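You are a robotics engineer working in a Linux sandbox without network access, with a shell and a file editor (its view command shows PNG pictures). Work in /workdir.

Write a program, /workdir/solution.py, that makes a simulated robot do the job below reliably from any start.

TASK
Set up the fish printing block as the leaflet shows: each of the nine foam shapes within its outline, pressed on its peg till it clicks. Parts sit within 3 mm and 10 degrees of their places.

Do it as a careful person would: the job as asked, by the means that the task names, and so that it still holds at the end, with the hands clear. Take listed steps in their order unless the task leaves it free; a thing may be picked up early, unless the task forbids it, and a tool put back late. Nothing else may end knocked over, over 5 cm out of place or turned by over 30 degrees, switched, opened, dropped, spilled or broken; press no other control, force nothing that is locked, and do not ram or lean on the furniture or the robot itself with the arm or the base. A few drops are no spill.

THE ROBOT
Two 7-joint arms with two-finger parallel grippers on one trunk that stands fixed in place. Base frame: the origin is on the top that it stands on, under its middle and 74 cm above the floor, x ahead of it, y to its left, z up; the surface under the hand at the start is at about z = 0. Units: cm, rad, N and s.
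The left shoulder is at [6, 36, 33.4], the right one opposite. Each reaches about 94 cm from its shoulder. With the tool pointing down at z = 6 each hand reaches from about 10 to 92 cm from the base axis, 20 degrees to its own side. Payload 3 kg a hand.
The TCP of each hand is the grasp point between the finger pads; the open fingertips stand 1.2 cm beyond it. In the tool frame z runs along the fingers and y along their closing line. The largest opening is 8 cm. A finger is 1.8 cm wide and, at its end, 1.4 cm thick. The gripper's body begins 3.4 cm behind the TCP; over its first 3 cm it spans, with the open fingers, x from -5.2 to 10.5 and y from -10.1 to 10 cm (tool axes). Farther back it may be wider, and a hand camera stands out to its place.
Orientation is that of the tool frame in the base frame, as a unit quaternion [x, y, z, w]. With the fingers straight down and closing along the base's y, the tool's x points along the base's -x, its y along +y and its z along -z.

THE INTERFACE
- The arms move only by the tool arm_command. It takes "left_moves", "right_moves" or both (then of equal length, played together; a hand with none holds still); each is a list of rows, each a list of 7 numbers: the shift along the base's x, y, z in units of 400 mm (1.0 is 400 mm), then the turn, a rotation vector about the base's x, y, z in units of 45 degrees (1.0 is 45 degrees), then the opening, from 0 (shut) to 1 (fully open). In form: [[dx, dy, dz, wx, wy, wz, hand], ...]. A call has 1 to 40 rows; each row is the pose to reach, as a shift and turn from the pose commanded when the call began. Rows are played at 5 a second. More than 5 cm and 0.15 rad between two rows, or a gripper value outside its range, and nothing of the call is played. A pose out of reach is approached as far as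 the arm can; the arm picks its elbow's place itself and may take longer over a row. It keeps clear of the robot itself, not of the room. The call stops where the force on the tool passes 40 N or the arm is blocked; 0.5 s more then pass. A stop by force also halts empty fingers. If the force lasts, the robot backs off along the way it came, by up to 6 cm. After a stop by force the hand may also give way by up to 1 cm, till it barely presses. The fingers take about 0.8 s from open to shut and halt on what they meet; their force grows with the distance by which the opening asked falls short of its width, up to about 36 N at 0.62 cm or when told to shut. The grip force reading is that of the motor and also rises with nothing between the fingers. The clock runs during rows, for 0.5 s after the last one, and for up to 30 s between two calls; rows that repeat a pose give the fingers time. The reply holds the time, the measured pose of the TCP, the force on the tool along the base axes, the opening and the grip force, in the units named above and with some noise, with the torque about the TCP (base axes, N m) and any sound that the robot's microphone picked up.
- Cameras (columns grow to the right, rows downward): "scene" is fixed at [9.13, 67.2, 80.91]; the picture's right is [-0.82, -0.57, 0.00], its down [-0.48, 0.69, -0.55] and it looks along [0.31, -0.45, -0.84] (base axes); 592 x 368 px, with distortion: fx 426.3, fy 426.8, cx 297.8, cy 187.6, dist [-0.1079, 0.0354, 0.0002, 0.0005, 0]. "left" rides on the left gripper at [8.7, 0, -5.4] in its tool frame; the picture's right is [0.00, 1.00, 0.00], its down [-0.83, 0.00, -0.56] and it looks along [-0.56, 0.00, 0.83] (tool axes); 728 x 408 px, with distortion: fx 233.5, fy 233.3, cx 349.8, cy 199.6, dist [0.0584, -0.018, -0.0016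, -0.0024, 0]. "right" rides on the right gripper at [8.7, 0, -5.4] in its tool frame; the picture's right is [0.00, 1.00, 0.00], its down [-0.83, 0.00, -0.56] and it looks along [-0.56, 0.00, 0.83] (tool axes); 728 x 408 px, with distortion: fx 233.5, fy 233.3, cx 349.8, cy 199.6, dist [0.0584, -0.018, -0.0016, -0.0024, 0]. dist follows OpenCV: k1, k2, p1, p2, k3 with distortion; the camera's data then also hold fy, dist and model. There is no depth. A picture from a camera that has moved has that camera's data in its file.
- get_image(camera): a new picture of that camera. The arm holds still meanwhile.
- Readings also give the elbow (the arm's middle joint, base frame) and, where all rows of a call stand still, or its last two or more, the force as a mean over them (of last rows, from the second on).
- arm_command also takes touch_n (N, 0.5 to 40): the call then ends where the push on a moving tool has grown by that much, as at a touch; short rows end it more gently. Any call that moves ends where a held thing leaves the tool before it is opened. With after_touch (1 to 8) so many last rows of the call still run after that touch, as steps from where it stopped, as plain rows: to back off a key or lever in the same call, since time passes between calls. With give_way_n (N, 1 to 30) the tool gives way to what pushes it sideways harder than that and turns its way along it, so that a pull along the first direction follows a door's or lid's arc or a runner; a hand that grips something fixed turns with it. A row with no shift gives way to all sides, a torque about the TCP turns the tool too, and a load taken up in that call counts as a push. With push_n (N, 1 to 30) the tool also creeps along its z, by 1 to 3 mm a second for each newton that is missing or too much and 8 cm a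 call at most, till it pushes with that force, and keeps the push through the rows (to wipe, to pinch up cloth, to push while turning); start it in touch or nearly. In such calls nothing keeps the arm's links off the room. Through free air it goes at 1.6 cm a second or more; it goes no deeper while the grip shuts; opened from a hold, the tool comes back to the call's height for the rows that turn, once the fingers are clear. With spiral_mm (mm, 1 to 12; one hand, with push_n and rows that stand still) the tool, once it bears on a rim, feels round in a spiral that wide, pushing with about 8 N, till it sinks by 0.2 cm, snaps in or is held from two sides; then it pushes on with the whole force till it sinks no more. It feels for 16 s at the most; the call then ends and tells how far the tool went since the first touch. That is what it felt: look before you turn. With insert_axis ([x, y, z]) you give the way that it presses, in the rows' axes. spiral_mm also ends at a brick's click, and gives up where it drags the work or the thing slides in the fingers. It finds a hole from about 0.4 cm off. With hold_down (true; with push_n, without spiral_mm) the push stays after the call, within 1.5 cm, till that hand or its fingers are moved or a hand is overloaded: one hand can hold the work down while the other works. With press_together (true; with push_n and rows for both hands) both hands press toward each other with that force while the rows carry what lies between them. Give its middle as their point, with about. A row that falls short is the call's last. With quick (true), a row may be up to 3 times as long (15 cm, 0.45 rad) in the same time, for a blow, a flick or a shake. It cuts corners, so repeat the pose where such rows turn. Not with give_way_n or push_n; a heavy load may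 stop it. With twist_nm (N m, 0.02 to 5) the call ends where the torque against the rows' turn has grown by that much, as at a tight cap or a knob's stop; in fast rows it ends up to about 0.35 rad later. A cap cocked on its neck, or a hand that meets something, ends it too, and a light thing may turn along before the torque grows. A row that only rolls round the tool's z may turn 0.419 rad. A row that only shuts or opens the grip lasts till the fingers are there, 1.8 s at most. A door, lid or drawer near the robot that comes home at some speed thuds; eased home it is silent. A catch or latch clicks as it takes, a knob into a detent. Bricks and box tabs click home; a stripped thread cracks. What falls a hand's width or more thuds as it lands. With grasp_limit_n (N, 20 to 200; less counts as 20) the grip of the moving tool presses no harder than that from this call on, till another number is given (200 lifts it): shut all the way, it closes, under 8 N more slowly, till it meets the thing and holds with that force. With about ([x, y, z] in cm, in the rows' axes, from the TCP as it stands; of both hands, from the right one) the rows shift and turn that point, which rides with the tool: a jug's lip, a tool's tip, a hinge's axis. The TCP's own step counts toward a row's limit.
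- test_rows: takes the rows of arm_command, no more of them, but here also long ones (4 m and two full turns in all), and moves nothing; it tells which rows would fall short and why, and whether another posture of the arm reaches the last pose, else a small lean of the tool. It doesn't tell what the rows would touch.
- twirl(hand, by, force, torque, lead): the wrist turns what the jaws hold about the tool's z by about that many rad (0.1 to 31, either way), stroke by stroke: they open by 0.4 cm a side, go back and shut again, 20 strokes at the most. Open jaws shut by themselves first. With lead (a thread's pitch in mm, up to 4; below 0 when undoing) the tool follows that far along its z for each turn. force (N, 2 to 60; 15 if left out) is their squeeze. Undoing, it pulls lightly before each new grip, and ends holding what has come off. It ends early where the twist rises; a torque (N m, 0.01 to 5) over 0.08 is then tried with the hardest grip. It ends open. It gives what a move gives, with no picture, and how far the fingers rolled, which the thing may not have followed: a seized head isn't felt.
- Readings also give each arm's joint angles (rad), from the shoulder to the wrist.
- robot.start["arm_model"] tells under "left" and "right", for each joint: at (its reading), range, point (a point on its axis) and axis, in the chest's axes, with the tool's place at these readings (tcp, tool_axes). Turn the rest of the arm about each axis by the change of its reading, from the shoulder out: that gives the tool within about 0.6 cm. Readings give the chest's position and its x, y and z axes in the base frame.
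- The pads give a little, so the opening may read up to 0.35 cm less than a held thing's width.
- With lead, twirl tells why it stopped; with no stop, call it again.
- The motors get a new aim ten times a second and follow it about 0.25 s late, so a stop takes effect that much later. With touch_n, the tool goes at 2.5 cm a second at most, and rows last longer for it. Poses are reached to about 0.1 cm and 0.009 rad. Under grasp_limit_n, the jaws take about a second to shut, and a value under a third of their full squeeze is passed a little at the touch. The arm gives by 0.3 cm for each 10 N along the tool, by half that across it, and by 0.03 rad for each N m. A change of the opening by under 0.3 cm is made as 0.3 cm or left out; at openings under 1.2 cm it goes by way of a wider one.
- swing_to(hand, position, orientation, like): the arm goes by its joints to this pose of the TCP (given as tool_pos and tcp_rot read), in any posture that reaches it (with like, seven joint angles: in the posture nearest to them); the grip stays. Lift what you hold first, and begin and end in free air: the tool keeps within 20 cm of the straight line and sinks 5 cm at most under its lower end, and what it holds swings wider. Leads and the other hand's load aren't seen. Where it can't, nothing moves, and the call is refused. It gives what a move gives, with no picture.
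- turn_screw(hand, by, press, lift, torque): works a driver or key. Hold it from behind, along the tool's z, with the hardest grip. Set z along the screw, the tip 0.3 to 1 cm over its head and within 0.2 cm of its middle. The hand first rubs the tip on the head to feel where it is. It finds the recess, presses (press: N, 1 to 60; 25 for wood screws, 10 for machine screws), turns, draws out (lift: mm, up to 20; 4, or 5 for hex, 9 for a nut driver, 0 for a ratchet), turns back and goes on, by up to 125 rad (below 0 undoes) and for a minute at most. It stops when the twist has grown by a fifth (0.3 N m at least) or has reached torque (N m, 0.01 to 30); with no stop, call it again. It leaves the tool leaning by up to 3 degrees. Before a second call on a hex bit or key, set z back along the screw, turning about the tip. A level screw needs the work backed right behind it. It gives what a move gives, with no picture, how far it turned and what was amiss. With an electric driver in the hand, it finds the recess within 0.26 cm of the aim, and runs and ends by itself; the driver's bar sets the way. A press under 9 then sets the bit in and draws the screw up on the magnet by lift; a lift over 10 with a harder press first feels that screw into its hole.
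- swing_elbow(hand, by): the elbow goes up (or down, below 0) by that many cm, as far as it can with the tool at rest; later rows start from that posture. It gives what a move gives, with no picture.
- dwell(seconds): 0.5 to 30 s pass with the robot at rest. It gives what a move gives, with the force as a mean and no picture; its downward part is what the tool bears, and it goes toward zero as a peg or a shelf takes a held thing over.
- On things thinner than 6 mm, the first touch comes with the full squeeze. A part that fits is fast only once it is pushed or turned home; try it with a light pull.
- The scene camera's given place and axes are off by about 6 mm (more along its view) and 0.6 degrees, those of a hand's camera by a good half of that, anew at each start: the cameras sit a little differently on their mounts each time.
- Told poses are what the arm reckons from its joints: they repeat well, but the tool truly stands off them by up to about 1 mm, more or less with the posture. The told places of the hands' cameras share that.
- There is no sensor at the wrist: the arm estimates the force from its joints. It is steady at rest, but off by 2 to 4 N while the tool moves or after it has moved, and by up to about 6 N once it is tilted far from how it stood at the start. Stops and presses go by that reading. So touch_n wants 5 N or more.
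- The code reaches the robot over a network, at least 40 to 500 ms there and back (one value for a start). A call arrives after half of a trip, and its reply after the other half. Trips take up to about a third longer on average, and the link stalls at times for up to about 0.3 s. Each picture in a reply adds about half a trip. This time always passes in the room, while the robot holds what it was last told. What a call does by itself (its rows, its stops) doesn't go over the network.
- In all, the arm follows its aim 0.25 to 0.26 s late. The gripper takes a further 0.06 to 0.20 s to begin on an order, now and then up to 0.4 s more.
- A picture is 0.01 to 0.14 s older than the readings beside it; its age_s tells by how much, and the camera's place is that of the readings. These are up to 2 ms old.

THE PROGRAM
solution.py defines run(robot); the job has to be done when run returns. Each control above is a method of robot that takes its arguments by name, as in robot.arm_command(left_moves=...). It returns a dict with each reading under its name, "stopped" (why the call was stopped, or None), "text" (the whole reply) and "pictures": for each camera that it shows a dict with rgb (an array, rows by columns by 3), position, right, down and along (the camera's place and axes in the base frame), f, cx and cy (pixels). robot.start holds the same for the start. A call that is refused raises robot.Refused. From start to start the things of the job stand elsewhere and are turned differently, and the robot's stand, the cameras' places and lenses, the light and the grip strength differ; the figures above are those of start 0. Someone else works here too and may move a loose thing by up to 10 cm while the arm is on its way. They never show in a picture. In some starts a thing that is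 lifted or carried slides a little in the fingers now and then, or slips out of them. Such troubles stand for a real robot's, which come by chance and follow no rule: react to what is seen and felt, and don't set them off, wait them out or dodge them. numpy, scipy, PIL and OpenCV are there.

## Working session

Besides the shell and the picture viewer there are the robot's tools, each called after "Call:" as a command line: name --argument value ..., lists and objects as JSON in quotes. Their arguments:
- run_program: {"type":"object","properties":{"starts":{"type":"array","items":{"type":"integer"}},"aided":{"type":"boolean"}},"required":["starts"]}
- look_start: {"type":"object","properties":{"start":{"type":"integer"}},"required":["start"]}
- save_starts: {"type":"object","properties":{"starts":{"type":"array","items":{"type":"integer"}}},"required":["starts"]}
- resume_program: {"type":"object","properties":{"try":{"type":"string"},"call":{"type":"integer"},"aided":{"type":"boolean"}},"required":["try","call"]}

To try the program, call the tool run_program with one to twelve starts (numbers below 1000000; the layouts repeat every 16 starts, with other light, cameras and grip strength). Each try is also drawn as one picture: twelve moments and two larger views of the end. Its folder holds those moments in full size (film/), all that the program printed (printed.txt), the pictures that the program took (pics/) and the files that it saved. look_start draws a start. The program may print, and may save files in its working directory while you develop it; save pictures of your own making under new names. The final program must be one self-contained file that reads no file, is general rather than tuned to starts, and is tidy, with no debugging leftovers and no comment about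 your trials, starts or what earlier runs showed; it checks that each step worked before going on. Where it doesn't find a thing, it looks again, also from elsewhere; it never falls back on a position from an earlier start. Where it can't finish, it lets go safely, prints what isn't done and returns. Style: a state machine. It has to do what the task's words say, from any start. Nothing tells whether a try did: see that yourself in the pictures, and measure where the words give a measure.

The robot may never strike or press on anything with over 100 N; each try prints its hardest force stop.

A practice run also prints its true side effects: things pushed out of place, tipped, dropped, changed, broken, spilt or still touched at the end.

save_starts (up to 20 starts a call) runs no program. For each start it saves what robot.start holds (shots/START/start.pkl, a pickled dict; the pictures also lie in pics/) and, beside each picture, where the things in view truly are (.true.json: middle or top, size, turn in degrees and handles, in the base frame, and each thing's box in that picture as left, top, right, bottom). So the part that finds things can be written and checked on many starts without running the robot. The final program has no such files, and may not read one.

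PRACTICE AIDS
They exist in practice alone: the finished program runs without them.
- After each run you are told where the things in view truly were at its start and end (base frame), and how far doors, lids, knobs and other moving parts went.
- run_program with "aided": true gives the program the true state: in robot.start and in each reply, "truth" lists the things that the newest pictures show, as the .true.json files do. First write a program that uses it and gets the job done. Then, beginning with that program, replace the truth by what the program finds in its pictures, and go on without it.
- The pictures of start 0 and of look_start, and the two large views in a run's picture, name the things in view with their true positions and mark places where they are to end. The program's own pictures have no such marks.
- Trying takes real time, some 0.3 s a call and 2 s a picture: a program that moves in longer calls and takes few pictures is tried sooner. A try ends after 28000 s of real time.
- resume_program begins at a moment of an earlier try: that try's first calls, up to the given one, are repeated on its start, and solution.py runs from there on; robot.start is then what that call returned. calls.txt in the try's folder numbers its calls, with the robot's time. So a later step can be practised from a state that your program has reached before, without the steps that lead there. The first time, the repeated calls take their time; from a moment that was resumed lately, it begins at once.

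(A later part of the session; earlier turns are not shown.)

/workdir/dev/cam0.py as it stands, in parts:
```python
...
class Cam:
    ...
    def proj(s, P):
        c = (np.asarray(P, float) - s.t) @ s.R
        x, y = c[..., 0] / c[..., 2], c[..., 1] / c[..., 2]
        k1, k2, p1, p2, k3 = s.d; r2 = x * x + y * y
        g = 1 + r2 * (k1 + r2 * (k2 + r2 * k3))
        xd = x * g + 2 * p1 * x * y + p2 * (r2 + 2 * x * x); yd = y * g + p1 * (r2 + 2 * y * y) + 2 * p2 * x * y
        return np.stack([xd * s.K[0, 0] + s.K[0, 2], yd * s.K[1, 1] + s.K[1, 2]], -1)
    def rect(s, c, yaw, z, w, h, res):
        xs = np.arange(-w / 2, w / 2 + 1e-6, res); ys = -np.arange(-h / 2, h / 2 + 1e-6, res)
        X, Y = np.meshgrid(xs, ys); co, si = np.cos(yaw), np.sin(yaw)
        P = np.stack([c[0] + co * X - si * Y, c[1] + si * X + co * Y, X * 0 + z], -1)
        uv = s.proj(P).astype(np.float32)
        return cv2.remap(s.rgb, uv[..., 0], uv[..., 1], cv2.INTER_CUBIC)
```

```bash
cd /workdir; grep -E '^[lr] ' runs/004_start2/printed.txt | cut -c1-135 | awk 'NR<24 || NR>36'; python3 -c "
import cv2,numpy as np,pickle
log=pickle.load(open('runs/004_start2/log.pkl','rb'))
for i,l in enumerate(log[:30]): print(i,l['tag'],l['read'][l['hand']+'_joint angles']) if i%3==0 else 0
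im=lambda i: cv2.rotate(log[i]['pic']['rgb'][:,:,::-1].copy(),cv2.ROTATE_180)
cv2.imwrite('pics/a.png',np.vstack([np.hstack([im(0),im(15)]),np.hstack([im(13),im(14)]),np.hstack([im(29),im(len(log)-1)])]))
"
```

```text
l [47.91 27.89 42.59] t 1.2 err [ 0.   -0.04 -0.03] [ 0.   -0.11  0.  ] F [2.1, -0.8, -1.2] op 7.99 0.0  
l [30 50 35] t 3.9 err [0.1  0.   0.09] [ 0.   -0.11  0.  ] F [0.4, -0.6, -0.5] op 7.99 0.0  
r [ 45.1  -19.57  43.1 ] t 5.2 err [-0.03 -0.06 -0.04] [ 0.   -0.23  0.  ] F [0.5, -1.3, 0.2] op 7.99 0.0  
r [ 30 -50  35] t 7.5 err [-0.03  0.03 -0.05] [0.11 0.   0.  ] F [0.7, -0.6, -0.8] op 7.99 0.1  
l [32.19 18.   38.66] t 10.1 err [ 0.08 -0.03  0.05] [-0.14 -0.06 -0.08] F [1.0, -2.7, -1.6] op 7.99 0.0  {'left_mean force': [0.88, -3
l [42.22  1.3  15.26] t 12.7 err [ 0.06 -0.01  0.02] [-0.14 -0.06 -0.08] F [1.2, -2.7, -0.2] op 7.99 0.1  {'left_mean force': [1.7, -3.
l [38.37  1.3   9.6 ] t 14.9 err [0.03 0.   0.04] [0.11 0.34 0.11] F [0.9, -0.5, 1.1] op 7.99 0.1  {'left_mean force': [1.07, -0.77, 0.
l [41.83  6.2   7.15] t 18.2 err [-0.02 -0.04  0.01] [0.04 0.17 0.12] F [0.0, -1.6, -0.8] op 7.99 0.1  {'left_mean force': [-0.38, -1.5
l [38.52 -7.83  7.15] t 20.6 err [-0.01 -0.09  0.04] [ 0.11  0.09 -0.07] F [0.8, 0.7, 1.6] op 7.99 0.0  {'left_mean force': [0.81, 0.13
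l [38.1  -2.82 13.26] t 22.2 err [-0.03  0.    0.01] [ 0.13 -0.08 -0.02] F [1.3, -2.8, -1.0] op 7.99 0.1  {'left_mean force': [1.18, -1
l [38.1   1.59 10.43] t 24.4 err [-0.02 -0.03 -0.02] [ 0.24  0.08 -0.16] F [0.8, -1.0, 0.4] op 7.99 0.1  {'left_mean force': [0.58, -0.
l [39.85  1.3  10.24] t 27.9 err [-0.04  0.    0.02] [-0.11  0.06  0.01] F [1.8, -2.5, -0.6] op 7.99 0.0  {'left_mean force': [1.61, -2
l [42.54 11.36  6.26] t 30.6 err [-0.03  0.04  0.03] [-0.05  0.1   0.02] F [0.8, -3.1, -1.4] op 7.99 0.1  {'left_mean force': [0.75, -3
l [38.1   4.44  7.15] t 32.9 err [-0.08  0.02  0.02] [-0.2   0.03  0.16] F [1.0, -0.4, 0.1] op 7.99 0.0  {'left_mean force': [1.12, -0.
l [38.1   5.42 13.26] t 34.5 err [ 0.04 -0.09 -0.01] [ 0.05 -0.15 -0.21] F [-0.3, -0.6, -1.2] op 7.99 0.1  {'left_mean force': [-0.58, 
l [38.52 -4.42  9.6 ] t 37.0 err [-0.04  0.01  0.02] [-0.   -0.    0.08] F [1.8, 0.0, -0.1] op 7.99 0.1  {'left_mean force': [1.93, 0.0
l [42.22  1.3  13.26] t 40.6 err [ 0.02 -0.01  0.02] [-0.11 -0.03  0.03] F [-0.1, -3.6, -2.7] op 7.99 0.0  {'left_mean force': [-0.16, 
l [24.67  0.   19.77] t 42.8 err [ 0.01  0.03 -0.04] [-0.16  0.   -0.04] F [2.7, -4.8, -2.0] op 7.99 0.1  {'left_mean force': [2.19, -4
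l [22.1  -3.63 20.66] t 45.8 err [-0.02 -0.08 -0.03] [ 0.09 -0.11  0.13] F [1.4, -1.4, 0.2] op 7.99 0.0  {'left_mean force': [1.24, -1.
l [30 50 35] t 49.3 err [-0.08  0.04 -0.08] [-0.23  0.23 -0.11] F [0.1, -1.7, 0.1] op 7.99 0.1  
r [ 32.19 -18.    38.66] t 51.9 err [-0.02  0.05 -0.03] [-0.03  0.08 -0.11] F [-0.5, -0.3, 0.0] op 7.99 0.1  {'left_mean force': [-0.18
r [42.22  1.3  15.26] t 54.7 err [-0.01  0.01 -0.02] [-0.03  0.08 -0.11] F [-0.2, -0.4, -0.5] op 7.99 0.1  {'left_mean force': [0.09, -
r [38.37  1.3   9.6 ] t 56.9 err [0.01 0.   0.03] [ 0.    0.   -0.11] F [-1.1, -2.1, 0.3] op 7.99 0.1  {'left_mean force': [0.11, -0.99
r [ 30 -50  35] t 124.7 err [ 0.22  0.12 -0.2 ] [-0.23  2.64 -0.11] F [0.9, 0.8, -0.2] op 7.99 0.1  
l [32.55  8.93 12.6 ] t 160.8 err [-0.06 -0.04  0.06] [-0.34  0.11  0.11] F [1.4, -0.8, 0.2] op 0.0 25.5  {'left_mean force': [0.93, -1
l [32.55  8.93  4.6 ] t 162.4 err [-0.03 -0.08  0.05] [-0.34  0.11  0.11] F [0.8, 0.0, 0.8] op 0.0 25.3  {'left_mean force': [1.03, -0.
l [32.6   8.93  4.6 ] t 163.4 err [ 0.03 -0.05  0.04] [-0.34  0.11  0.11] F [0.7, 0.0, 0.5] op 0.0 25.2  
l [32.65  8.93  4.6 ] t 164.4 err [-0.02 -0.05  0.04] [-0.34  0.11  0.11] F [0.8, 0.0, 0.5] op 0.0 25.5  
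l [32.65  8.98  4.6 ] t 165.4 err [-0.02 -0.1   0.04] [-0.34  0.11  0.11] F [0.7, 0.0, 0.6] op 0.0 25.3  
l [32.55  8.98  4.6 ] t 166.4 err [ 0.08 -0.1   0.04] [-0.34  0.11  0.11] F [0.8, 0.0, 0.5] op 0.0 25.3  
l [32.55  8.78  4.6 ] t 167.4 err [-0.01 -0.03  0.  ] [-0.34  0.11  0.11] F [1.1, 0.8, 0.7] op 0.0 25.2  
l [32.57  8.8   4.6 ] t 168.4 err [-0.03 -0.05  0.01] [-0.34  0.11  0.11] F [1.0, 0.9, 0.7] op 0.0 25.4  
l [32.57  8.8   4.6 ] t 169.4 err [-0.03 -0.05  0.01] [-0.34  0.11  0.11] F [1.0, 0.9, 0.8] op 0.0 25.0  {'left_mean force': [1.03, 0.8
l [32.55  8.93  2.9 ] t 172.4 err [ 0.02 -0.13  0.96] [-0.34  0.11  0.11] F [0.5, -0.5, 2.2] op 0.0 26.0 stopped in row 12 (left hand):
l [32.55  8.93 12.6 ] t 175.0 err [-0.06 -0.01 -0.05] [ 0.   -0.11  0.  ] F [1.6, -0.9, -2.7] op 0.0 25.2  
0 survey [0.157, -0.408, 0.243, 2.311, 0.297, 1.791, 0.332]
3 block [0.34, 0.422, 0.353, 2.241, -0.227, 0.867, 0.086]
6 block [0.271, 0.248, 0.511, 2.487, -0.281, 0.457, -0.55]
9 block [0.372, 0.304, 0.476, 2.564, 1.143, 0.112, 1.257]
12 block [1.051, 0.461, -0.433, 2.004, 0.539, 1.288, 0.304]
15 survey [0.25, -0.403, 0.162, 2.314, 0.281, 1.782, 0.363]
18 block [0.503, 0.494, 0.309, 2.183, 0.414, 0.524, 1.203]
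21 block [1.691, 0.38, -0.771, 2.389, 0.529, 0.539, 2.066]
24 block [1.216, 0.494, -0.265, 2.115, -0.098, 0.836, -0.529]
27 block [1.007, 0.49, -0.356, 1.941, 0.534, 1.297, 0.353]
```

View /workdir/pics/a.png

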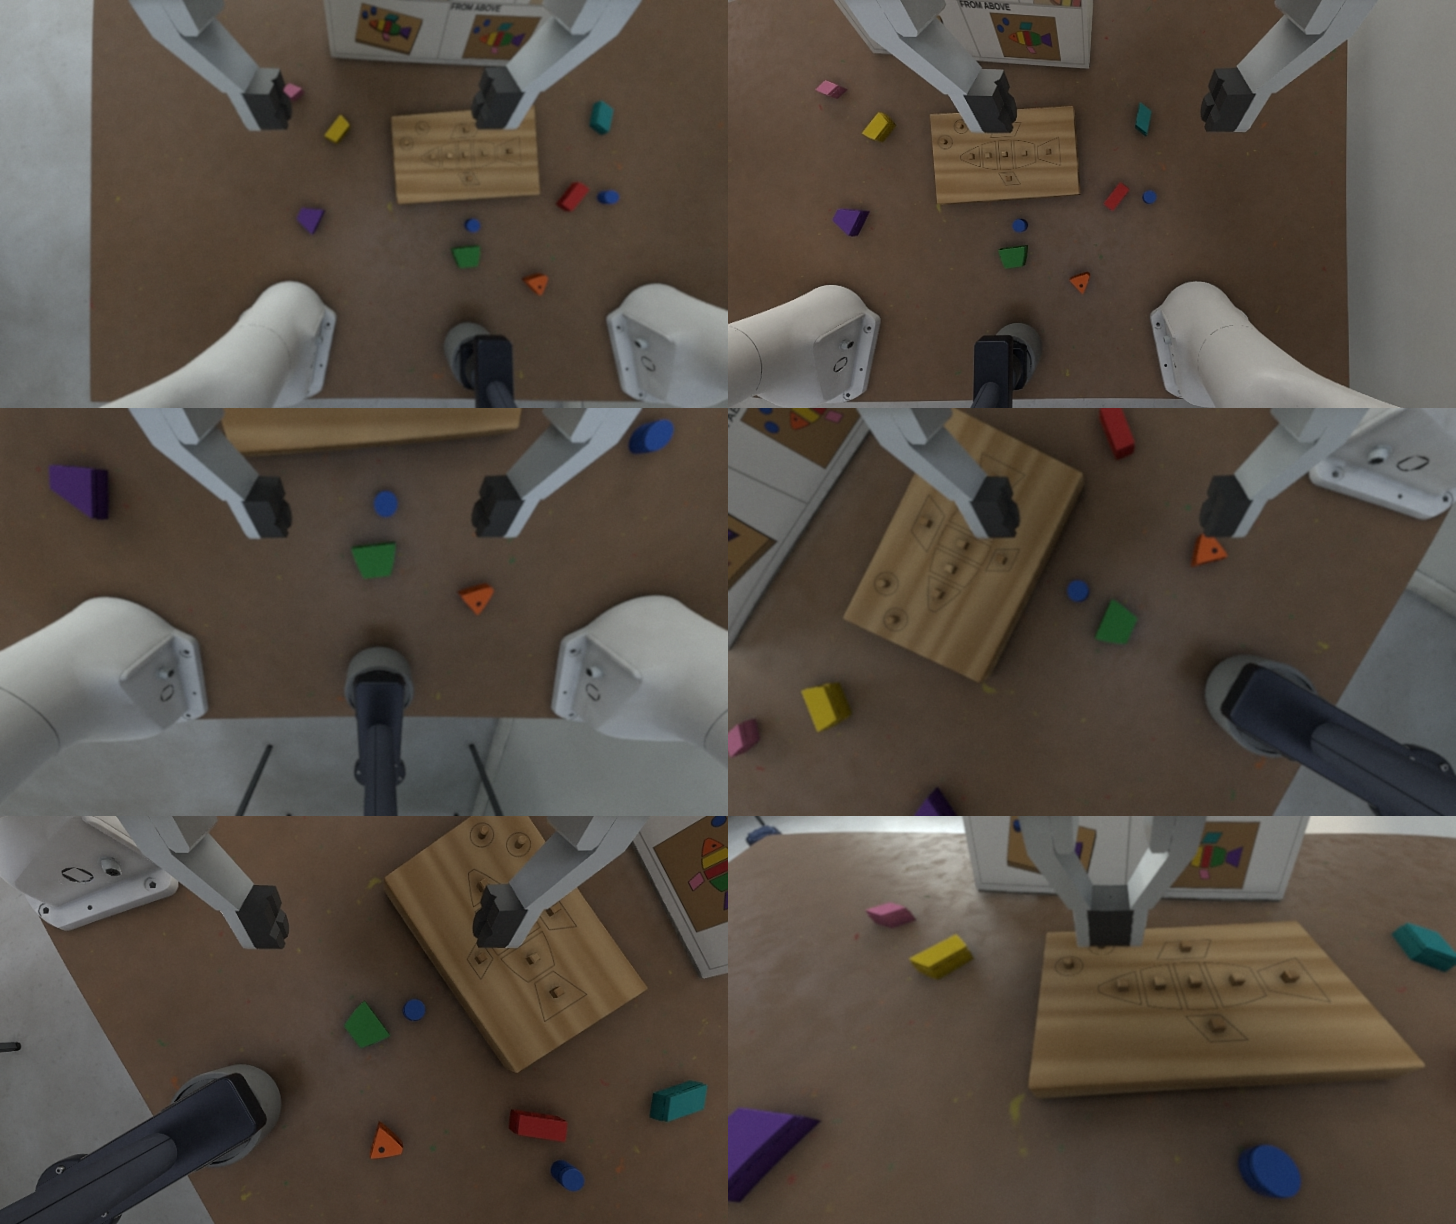

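```bash
cd /workdir; cat > dev/ba.py <<'EOF'
import sys; sys.path.insert(0,'/workdir/dev')
from cam0 import *
import pickle
from scipy.optimize import least_squares
from scipy.ndimage import map_coordinates, gaussian_filter1d
ZT=2.6
def outl(m):
    def body(x0,x1,ys):
        xs=np.linspace(x0,x1,len(ys)); return np.array([(x,y) for x,y in zip(xs,ys)][::-1]+[(x,-y) for x,y in zip(xs,ys)])
    o={}
    o['head']=body(m[0],m[1],m[2:6]); o['yellow']=body(m[6],m[7],m[8:12]); o['red']=body(m[12],m[13],m[14:18]); o['green']=body(m[18],m[19],m[20:24])
    o['tail']=body(m[24],m[25],m[26:28])
    o['large']=np.array([(m[28],m[32]),(m[29],m[32]),(m[30],m[33]),(m[31],m[33])])
    o['small']=np.array([(m[34],m[38]),(m[35],m[38]),(m[36],m[39]),(m[37],m[39])])
    a=np.linspace(0,2*np.pi,24,endpoint=False)
    o['b1']=np.array([m[40],m[41]])+m[44]*np.c_[np.cos(a),np.sin(a)]
    o['b2']=np.array([m[42],m[43]])+m[44]*np.c_[np.cos(a),np.sin(a)]
    return o
m0=np.array([-8.5,-5,.36,.95,1.5,2.0, -4.48,-1.73,2.15,2.38,2.58,2.73, -1.26,1.2,2.78,2.82,2.82,2.78, 1.69,5.64,2.73,2.5,2.17,1.73, 6.13,10.43,1.22,2.73,
  -2.66,2.02,3.41,-1.24,3.41,6.03, -0.41,2.42,1.22,-1.65,-5.89,-3.47, -11.13,3.08,-8.2,5.8,1.3])
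def samples(m,cnt=None):
    P=[];N=[];C=[];k=0
    for name,p in outl(m).items():
        for a,b in zip(p,np.roll(p,-1,0)):
            L=np.linalg.norm(b-a); n=cnt[k] if cnt else max(1,int(L/0.25)); k+=1; C.append(n)
            t=(np.arange(n)+.5)/n
            if L>0.5: t=0.1+0.8*t
            P.append(a+t[:,None]*(b-a)); d=(b-a)/L; N.append(np.tile([d[1],-d[0]],(n,1)))
    return np.vstack(P),np.vstack(N),C
def world(P,b,z=ZT):
    c,s=np.cos(b[2]),np.sin(b[2]); return np.c_[b[0]+c*P[:,0]-s*P[:,1],b[1]+s*P[:,0]+c*P[:,1],np.full(len(P),z)]
def ridge(cam,P,N,b,rng):
    g=np.log(cam.rgb[:,:,:2].astype(np.float32).mean(2)+5)
    T=np.c_[-N[:,1],N[:,0]]
    uv=cam.proj(world(P,b)); t=cam.proj(world(P+0.01*T,b))-uv; t/=np.linalg.norm(t,axis=1)[:,None]; n=np.c_[t[:,1],-t[:,0]]
    s=np.arange(-rng-4,rng+4.01,0.25)
    pr=0
    for k in (-1.5,0,1.5):
        q=uv[:,None]+s[None,:,None]*n[:,None]+k*t[:,None]
        pr=pr+map_coordinates(g,[q[...,1],q[...,0]],order=3,mode='nearest')/3
    r=gaussian_filter1d(pr,4,axis=1,order=2,mode='nearest')[:,15:-15]*16; s=s[15:-15]
    i=np.clip(r.argmax(1),1,len(s)-2); a=np.arange(len(P)); y0,y1,y2=r[a,i-1],r[a,i],r[a,i+1]
    off=s[i]+0.25*np.clip(0.5*(y0-y2)/(y0-2*y1+y2-1e-9),-1,1)
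    rgb=cam.rgb[np.clip(uv[:,1],0,407).astype(int),np.clip(uv[:,0],0,727).astype(int)].astype(float)
    ok=(y1>0.012)&(uv[:,0]>6)&(uv[:,0]<721)&(uv[:,1]>6)&(uv[:,1]<401)&(rgb[:,0]>1.25*rgb[:,2])&(r.argmax(1)==i)
    return uv+off[:,None]*n,n,ok,y1
if __name__=='__main__':
    log=[l for l in pickle.load(open('runs/004_start2/log.pkl','rb')) if l['tag']=='block']
    b=np.array([38.1,1.3,np.radians(-86)]); m=m0.copy(); P,N,C=samples(m)
    cs=[]
    for l in log:
        cam=Cam(l['pic']); g=np.log(cam.rgb[:,:,:2].astype(np.float32).mean(2)+5)
        bh=cv2.GaussianBlur(np.clip(cv2.morphologyEx(g,cv2.MORPH_BLACKHAT,np.ones((5,5))),0,0.15),(0,0),1.5)
        best=(-1,)
        for dz in (-.4,0,.4):
          for dx in np.arange(-1,1.01,.1):
            for dy in np.arange(-1,1.01,.1):
                c=np.array([dx,dy,dz,0,0,0]); uv=cam.proj(world(P,b)-cam.R@c[:3])
                sc=map_coordinates(bh,[uv[:,1],uv[:,0]],order=0).sum()
                if sc>best[0]: best=(sc,c)
        cs.append(best[1])
    cs=np.array(cs)
    for it,rng in enumerate((3,2,1.5,1.5)):
        P,N,_=samples(m,C); obs=[]
        for k,l in enumerate(log):
            for _ in range(2):
                q,n,ok,y=ridge(Cam(l['pic'],cs[k]),P,N,b,rng)
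                f=lambda c:((Cam(l['pic'],c).proj(world(P,b))-q)*n).sum(1)[ok]
                r=least_squares(f,cs[k],loss='cauchy',f_scale=0.3); cs[k]=r.x
            obs.append((q,n,ok))
            if it==3: print(l['hand'],np.round(cs[k][:3],3),np.round(np.degrees(cs[k][3:]),2),ok.sum(),np.round(np.median(abs(r.fun)),3),np.round(np.median(y),3))
        cams=[Cam(l['pic'],c) for l,c in zip(log,cs)]
        def fm(mm):
            W=world(samples(mm,C)[0],b)
            return np.concatenate([((c.proj(W)-q)*n).sum(1)[ok] for c,(q,n,ok) in zip(cams,obs)])
        m=least_squares(fm,m,loss='cauchy',f_scale=0.3).x
    print(np.round(m,3).tolist())
    pickle.dump((m,cs,b),open('dev/ba.pkl','wb'))
    acc=[c.rect(b[:2],b[2],ZT,29,19,0.02).astype(np.float32) for c in cams]
    im=np.median(np.array(acc[:14]),0)[:,:,::-1].astype(np.uint8).copy()
    cv2.imwrite('pics/a.png',im)
EOF
time python3 dev/ba.py
```

```text
left [ 0.428 -0.247 -0.173] [ 0.24 -0.4  -0.04] 444 0.071 0.045
left [ 0.3   -0.363 -0.104] [ 0.14 -0.12 -0.03] 441 0.068 0.064
left [ 0.316 -0.452 -0.054] [ 0.01 -0.27 -0.09] 365 0.066 0.072
left [ 0.206 -0.387 -0.091] [-0.19 -0.25 -0.11] 322 0.076 0.084
left [ 0.261 -0.444 -0.143] [-0.19 -0.41 -0.04] 444 0.066 0.053
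left [ 0.176 -0.47  -0.127] [-0.16 -0.12 -0.14] 425 0.072 0.062
left [ 0.315 -0.308 -0.115] [ 0.2  -0.2  -0.01] 437 0.063 0.064
left [ 0.352 -0.152 -0.038] [ 0.36 -0.12 -0.05] 385 0.058 0.083
left [ 0.187 -0.209 -0.049] [0.15 0.2  0.01] 409 0.069 0.081
left [ 0.127 -0.134 -0.145] [ 0.29  0.34 -0.04] 444 0.074 0.051
left [ 0.145 -0.351 -0.118] [-0.03  0.25  0.06] 416 0.103 0.043
left [ 0.398 -0.166 -0.136] [ 0.48 -0.34 -0.05] 441 0.066 0.05
right [ 0.26  -0.042 -0.029] [ 0.52 -0.37 -0.04] 444 0.061 0.132
right [ 0.108 -0.105  0.005] [ 0.35 -0.08 -0.01] 442 0.063 0.178
right [ 0.138 -0.172  0.106] [ 0.14 -0.24 -0.06] 367 0.059 0.199
right [0. 0. 0.] [-0.  0.  0.] 301 0.677 0.226
right [ 0.125 -0.128 -0.015] [-0.12 -0.3  -0.02] 444 0.067 0.15
right [ 0.045 -0.088  0.08 ] [-0.06 -0.06 -0.09] 420 0.075 0.18
right [ 0.154 -0.105  0.011] [ 0.38 -0.17 -0.04] 436 0.063 0.185
right [ 0.251 -0.046  0.13 ] [ 0.46 -0.09 -0.03] 365 0.044 0.217
right [ 0.145 -0.08   0.078] [0.31 0.26 0.  ] 408 0.071 0.24
right [ 0.122 -0.013  0.001] [ 0.45  0.3  -0.04] 444 0.072 0.161
right [ 0.135 -0.15  -0.003] [0.18 0.29 0.04] 430 0.079 0.134
right [ 0.232 -0.041  0.026] [ 0.48 -0.33 -0.04] 441 0.06 0.144
[-8.505, -4.977, 0.377, 1.011, 1.545, 1.997, -4.467, -1.747, 2.149, 2.406, 2.59, 2.737, -1.243, 1.174, 2.777, 2.822, 2.825, 2.782, 1.69, 5.638, 2.741, 2.53, 2.196, 1.747, 6.15, 10.41, 1.213, 2.733, -2.654, 1.993, 3.389, -1.242, 3.424, 6.05, -0.426, 2.404, 1.172, -1.642, -5.872, -3.443, -11.127, 3.114, -7.905, 5.839, 1.309]
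real	0m18.152s
user	0m18.922s
sys	0m1.581s
```

```bash
cd /workdir; cat > dev/he.py <<'EOF'
import sys; sys.path.insert(0,'/workdir/dev')
from ba import *
log=[l for l in pickle.load(open('runs/004_start2/log.pkl','rb')) if l['tag']=='block']
m,cs,b=pickle.load(open('dev/ba.pkl','rb'))
B=np.array([b[0],b[1],ZT])
for hand in ('left','right'):
  for tilt in (0,1):
    idx=[k for k,l in enumerate(log) if l['hand']==hand and abs(cs[k]).sum()>1e-3]
    def f(x):
        out=[]
        Rb=Rot.from_rotvec(x[9:12]*[tilt,tilt,1]).as_matrix()
        for k in idx:
            a=Cam(log[k]['pic'],cs[k]); c=Cam(log[k]['pic'],x[:6])
            pa=(B-a.t)@a.R*(1+x[12])   # block centre in camera, measured
            e=c.t+c.R@pa-(B+x[6:9])
            w=Rot.from_matrix(c.R@a.R.T@Rb.T).as_rotvec()
            out.append(np.r_[e,w*10])
        return np.array(out)
    r=least_squares(lambda x:np.r_[f(x).ravel(),x*1e-4],np.zeros(13))
    x=r.x; print(hand,'mount',x[:3].round(3),np.degrees(x[3:6]).round(2),'block',x[6:9].round(3),np.degrees(x[9:12]).round(2),'scale',x[12].round(4))
    o=f(x); o[:,3:]=np.degrees(o[:,3:]/10); print(o.std(0).round(3))
    if tilt: print(o.round(2))
EOF
python3 dev/he.py
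```

```text
left mount [ 0.221 -0.269 -0.036] [ 0.09 -0.12  0.07] block [ 0.046 -0.075  0.104] [ 0.    0.   -0.13] scale -0.01
[0.012 0.014 0.017 0.117 0.125 0.041]
left mount [ 0.199 -0.3   -0.024] [-0.01 -0.05  0.09] block [ 0.046 -0.075  0.092] [ 0.2  -0.26 -0.13] scale -0.0102
[0.01  0.012 0.015 0.098 0.096 0.038]
[[-0.01 -0.02 -0.02  0.15  0.01  0.  ]
 [-0.01 -0.01  0.02 -0.07  0.12  0.07]
 [-0.    0.02  0.02 -0.03  0.07  0.01]
 [ 0.01 -0.01 -0.   -0.01  0.02 -0.02]
 [ 0.02 -0.   -0.01 -0.02 -0.1  -0.01]
 [-0.    0.01  0.03 -0.05  0.07 -0.02]
 [-0.01  0.   -0.   -0.02  0.06  0.08]
 [-0.    0.01 -0.02  0.12  0.05 -0.01]
 [-0.   -0.01  0.   -0.04  0.04 -0.02]
 [ 0.02  0.01 -0.01  0.1  -0.13 -0.01]
 [-0.    0.02 -0.02 -0.22  0.04 -0.07]
 [-0.01 -0.02  0.    0.09 -0.23 -0.01]]
right mount [ 0.154 -0.036  0.224] [ 0.27 -0.08  0.14] block [0.097 0.039 0.007] [ 0.    0.   -0.17] scale -0.0113
[0.013 0.016 0.014 0.13  0.096 0.042]
right mount [ 0.13  -0.076  0.239] [0.14 0.   0.14] block [ 0.097  0.038 -0.008] [ 0.23 -0.25 -0.16] scale -0.0114
[0.012 0.013 0.011 0.091 0.068 0.041]
[[ 0.01 -0.02 -0.01  0.14 -0.13 -0.02]
 [ 0.01  0.01  0.   -0.08  0.04  0.08]
 [-0.    0.02  0.01 -0.04  0.04  0.03]
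 [ 0.01  0.   -0.02  0.03 -0.05  0.01]
 [ 0.01  0.01 -0.   -0.03  0.06  0.01]
 [ 0.01 -0.02 -0.01 -0.02  0.    0.05]
 [-0.    0.01  0.    0.06  0.09 -0.01]
 [-0.03  0.01  0.   -0.06  0.03 -0.04]
 [-0.    0.01 -0.    0.08 -0.05 -0.02]
 [ 0.01  0.   -0.   -0.19  0.06 -0.08]
 [-0.02 -0.02  0.02  0.1  -0.09 -0.02]]
```

View /workdir/pics/a.png

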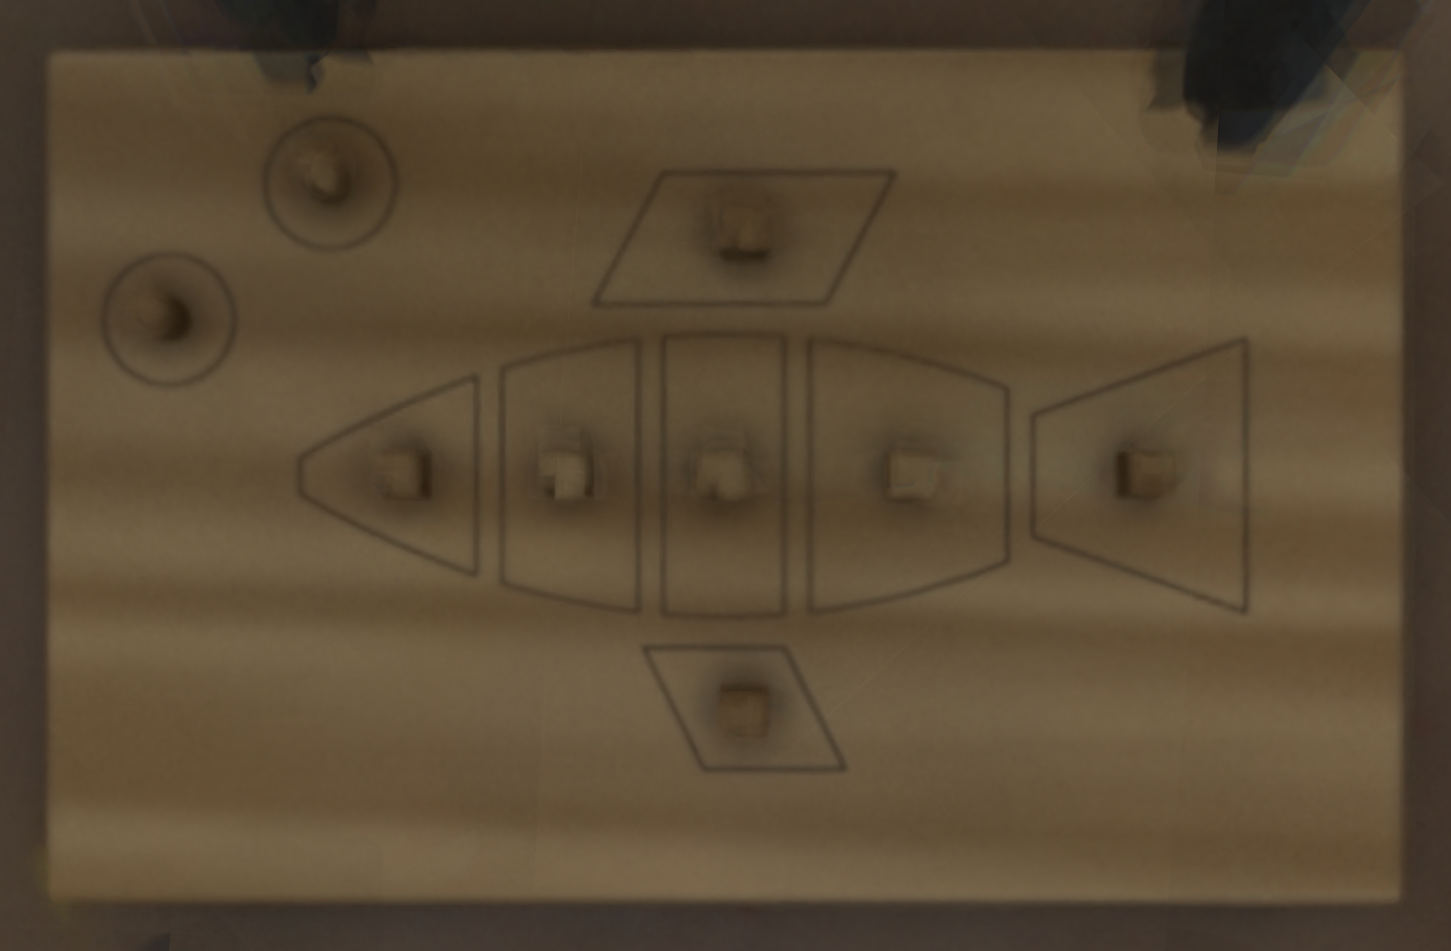

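```bash
cd /workdir; cat > dev/peg.py <<'EOF'
import sys; sys.path.insert(0,'/workdir/dev')
from ba import *
log=[l for l in pickle.load(open('runs/004_start2/log.pkl','rb')) if l['tag']=='block']
m,cs,b=pickle.load(open('dev/ba.pkl','rb'))
pegs=[(-6.2,0),(-3.05,0),(0,0),(3.65,0),(8.2,0),(0.4,4.7),(0.4,-4.6),(-11,3.1),(-7.8,5.8)]
rows=[]
for k in (13,19,20,22):
    cam=Cam(log[k]['pic'],cs[k]); row=[]
    for j,pg in enumerate(pegs):
        sq=np.array([(-1,-1),(1,-1),(1,1),(-1,1)])*0.45
        if j>6: a=np.linspace(0,6.283,12,endpoint=False); sq=0.45*np.c_[np.cos(a),np.sin(a)]
        P=(sq+pg+[-0.02,0])/0.99
        lo=cam.proj(world(P,b)); hi=cam.proj(world(P,b,ZT+0.8/.99)); c=(lo.mean(0)+hi.mean(0))/2
        S=4.5;W=160
        M=np.array([[S,0,W/2-S*c[0]],[0,S,W/2-S*c[1]]]); im=cv2.warpAffine(cam.rgb[:,:,::-1],M,(W,W),flags=cv2.INTER_CUBIC); im=cv2.convertScaleAbs(im,alpha=1.8)
        for q,col in ((lo,(255,0,0)),(hi,(0,0,255))):
            for p in (q-c)*S+W/2: cv2.circle(im,tuple(np.round(p*16).astype(int)),16,col,-1,cv2.LINE_AA,4)
        row.append(im)
    rows.append(np.hstack(row))
cv2.imwrite('pics/a.png',np.vstack(rows))
EOF
python3 dev/peg.py
cat > dev/col.py <<'EOF'
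import sys; sys.path.insert(0,'/workdir/dev')
from cam0 import *
import pickle,json,collections
D=collections.defaultdict(list)
for i in range(16):
    s=pickle.load(open(f'shots/{i}/start.pkl','rb'))
    for c in ('scene','left','right'):
        cam=Cam(s['pictures'][c]); th=json.load(open(f'shots/{i}/pics/000_{c}.true.json'))['things']
        im=cam.rgb.astype(float)+3
        X,Y=np.meshgrid(np.arange(15,60,1.),np.arange(-50,50,1.)); P=np.c_[X.ravel(),Y.ravel(),0*X.ravel()]; z=(P-cam.t)@cam.R; uv=cam.proj(P).round().astype(int)
        ok=(z[:,2]>0.5*np.linalg.norm(z,axis=1))&(uv>=0).all(1)&(uv[:,0]<im.shape[1])&(uv[:,1]<im.shape[0]); px=im[uv[ok,1],uv[ok,0]]; px=px[px[:,0]>1.2*px[:,2]]
        if len(px)<100: continue
        t=np.median(np.log(px),0); D['table abs'].append(t)
        for o in th:
            if 'leaflet' in o['name']: continue
            l,tp,r,bt=o['box']
            if min(l,tp)<=1 or r>=im.shape[1]-1: continue
            if 'block' in o['name']:
                u=cam.proj(np.array(o['centre'])+[3,3,1]).round().astype(int); v=np.median(np.log(im[u[1]-8:u[1]+9,u[0]-8:u[0]+9]).reshape(-1,3),0)
            else:
                w=np.log(im[tp:bt+1,l:r+1]).reshape(-1,3); d=w-t; d-=d.mean(1)[:,None]; k=np.linalg.norm(d,axis=1); v=np.median(w[k>np.percentile(k,70)],0)
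            if np.isfinite(v).all(): D[o['name']].append(v-t)
for k,v in D.items():
    v=np.array(v); f=np.c_[v[:,0]-v[:,1],v[:,2]-v[:,1],v.mean(1)]
    print(f'{k:16s}',len(v),'med',np.median(f,0).round(2),'5%',np.percentile(f,5,axis=0).round(2),'95%',np.percentile(f,95,axis=0).round(2))
EOF
python3 dev/col.py 2>/dev/null
```

```text
(no output)
```

View /workdir/pics/a.png

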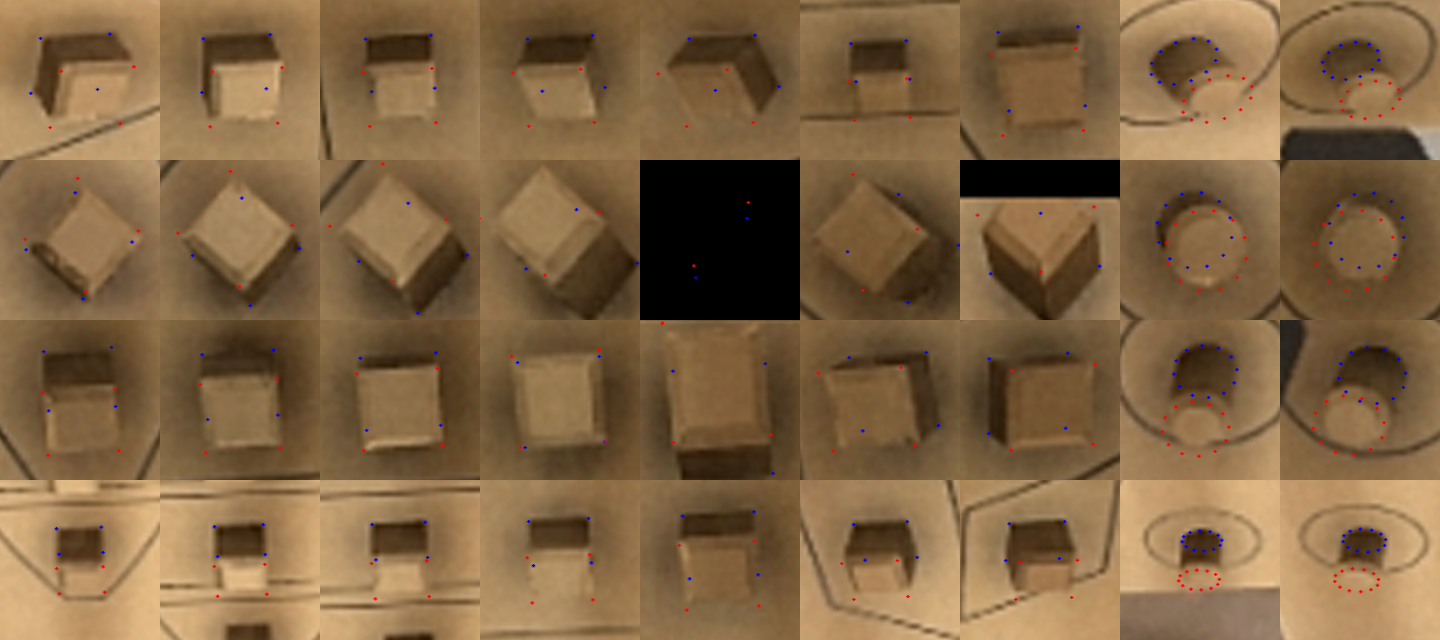

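```bash
cd /workdir; sed -i "s/u=cam.proj(np.array(o\['centre'\])+\[3,3,1\]).round().astype(int); v=/u=cam.proj(np.array(o['centre'])+[3,3,1]).round().astype(int); v=/" dev/col.py; python3 -W ignore dev/col.py 2>&1 | tail -20
```

```text
Traceback (most recent call last):
  File "/workdir/dev/col.py", line 16, in <module>
    l,tp,r,bt=o['box']
              ~^^^^^^^
KeyError: 'box'
```

```bash
cd /workdir; sed -i "s/if 'leaflet' in o\['name'\]: continue/if 'leaflet' in o['name'] or 'box' not in o: continue/" dev/col.py; python3 -W ignore dev/col.py 2>&1 | tail -20
```

```text
table abs        48 med [ 0.24 -0.22  4.37] 5% [ 0.19 -0.26  4.15] 95% [ 0.3  -0.16  4.54]
printing block   16 med [-0.01 -0.12  0.35] 5% [-0.03 -0.14  0.19] 95% [ 0.02 -0.11  0.41]
fish head        26 med [ 0.61 -0.6  -0.3 ] 5% [ 0.51 -0.92 -1.09] 95% [ 0.76 -0.45  0.01]
yellow stripe    23 med [-0.06 -1.24  0.2 ] 5% [-0.08 -1.49 -0.48] 95% [ 0.   -1.13  0.3 ]
red stripe       20 med [ 1.    0.17 -0.41] 5% [ 0.95 -0.02 -1.14] 95% [ 1.22  0.2  -0.21]
green stripe     20 med [-0.98 -0.46 -0.19] 5% [-1.01 -0.48 -0.31] 95% [-0.94 -0.42 -0.04]
fish tail        23 med [0.22 1.   0.01] 5% [ 0.2   0.96 -0.13] 95% [0.25 1.04 0.09]
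large fin        20 med [-1.17  0.22 -0.13] 5% [-1.29  0.19 -0.62] 95% [-1.14  0.24  0.01]
small fin        18 med [0.28 0.43 0.52] 5% [0.25 0.41 0.01] 95% [0.4  0.45 0.62]
bubble           46 med [-0.72  0.84 -0.24] 5% [-0.77  0.81 -0.8 ] 95% [-0.66  0.91 -0.05]
```

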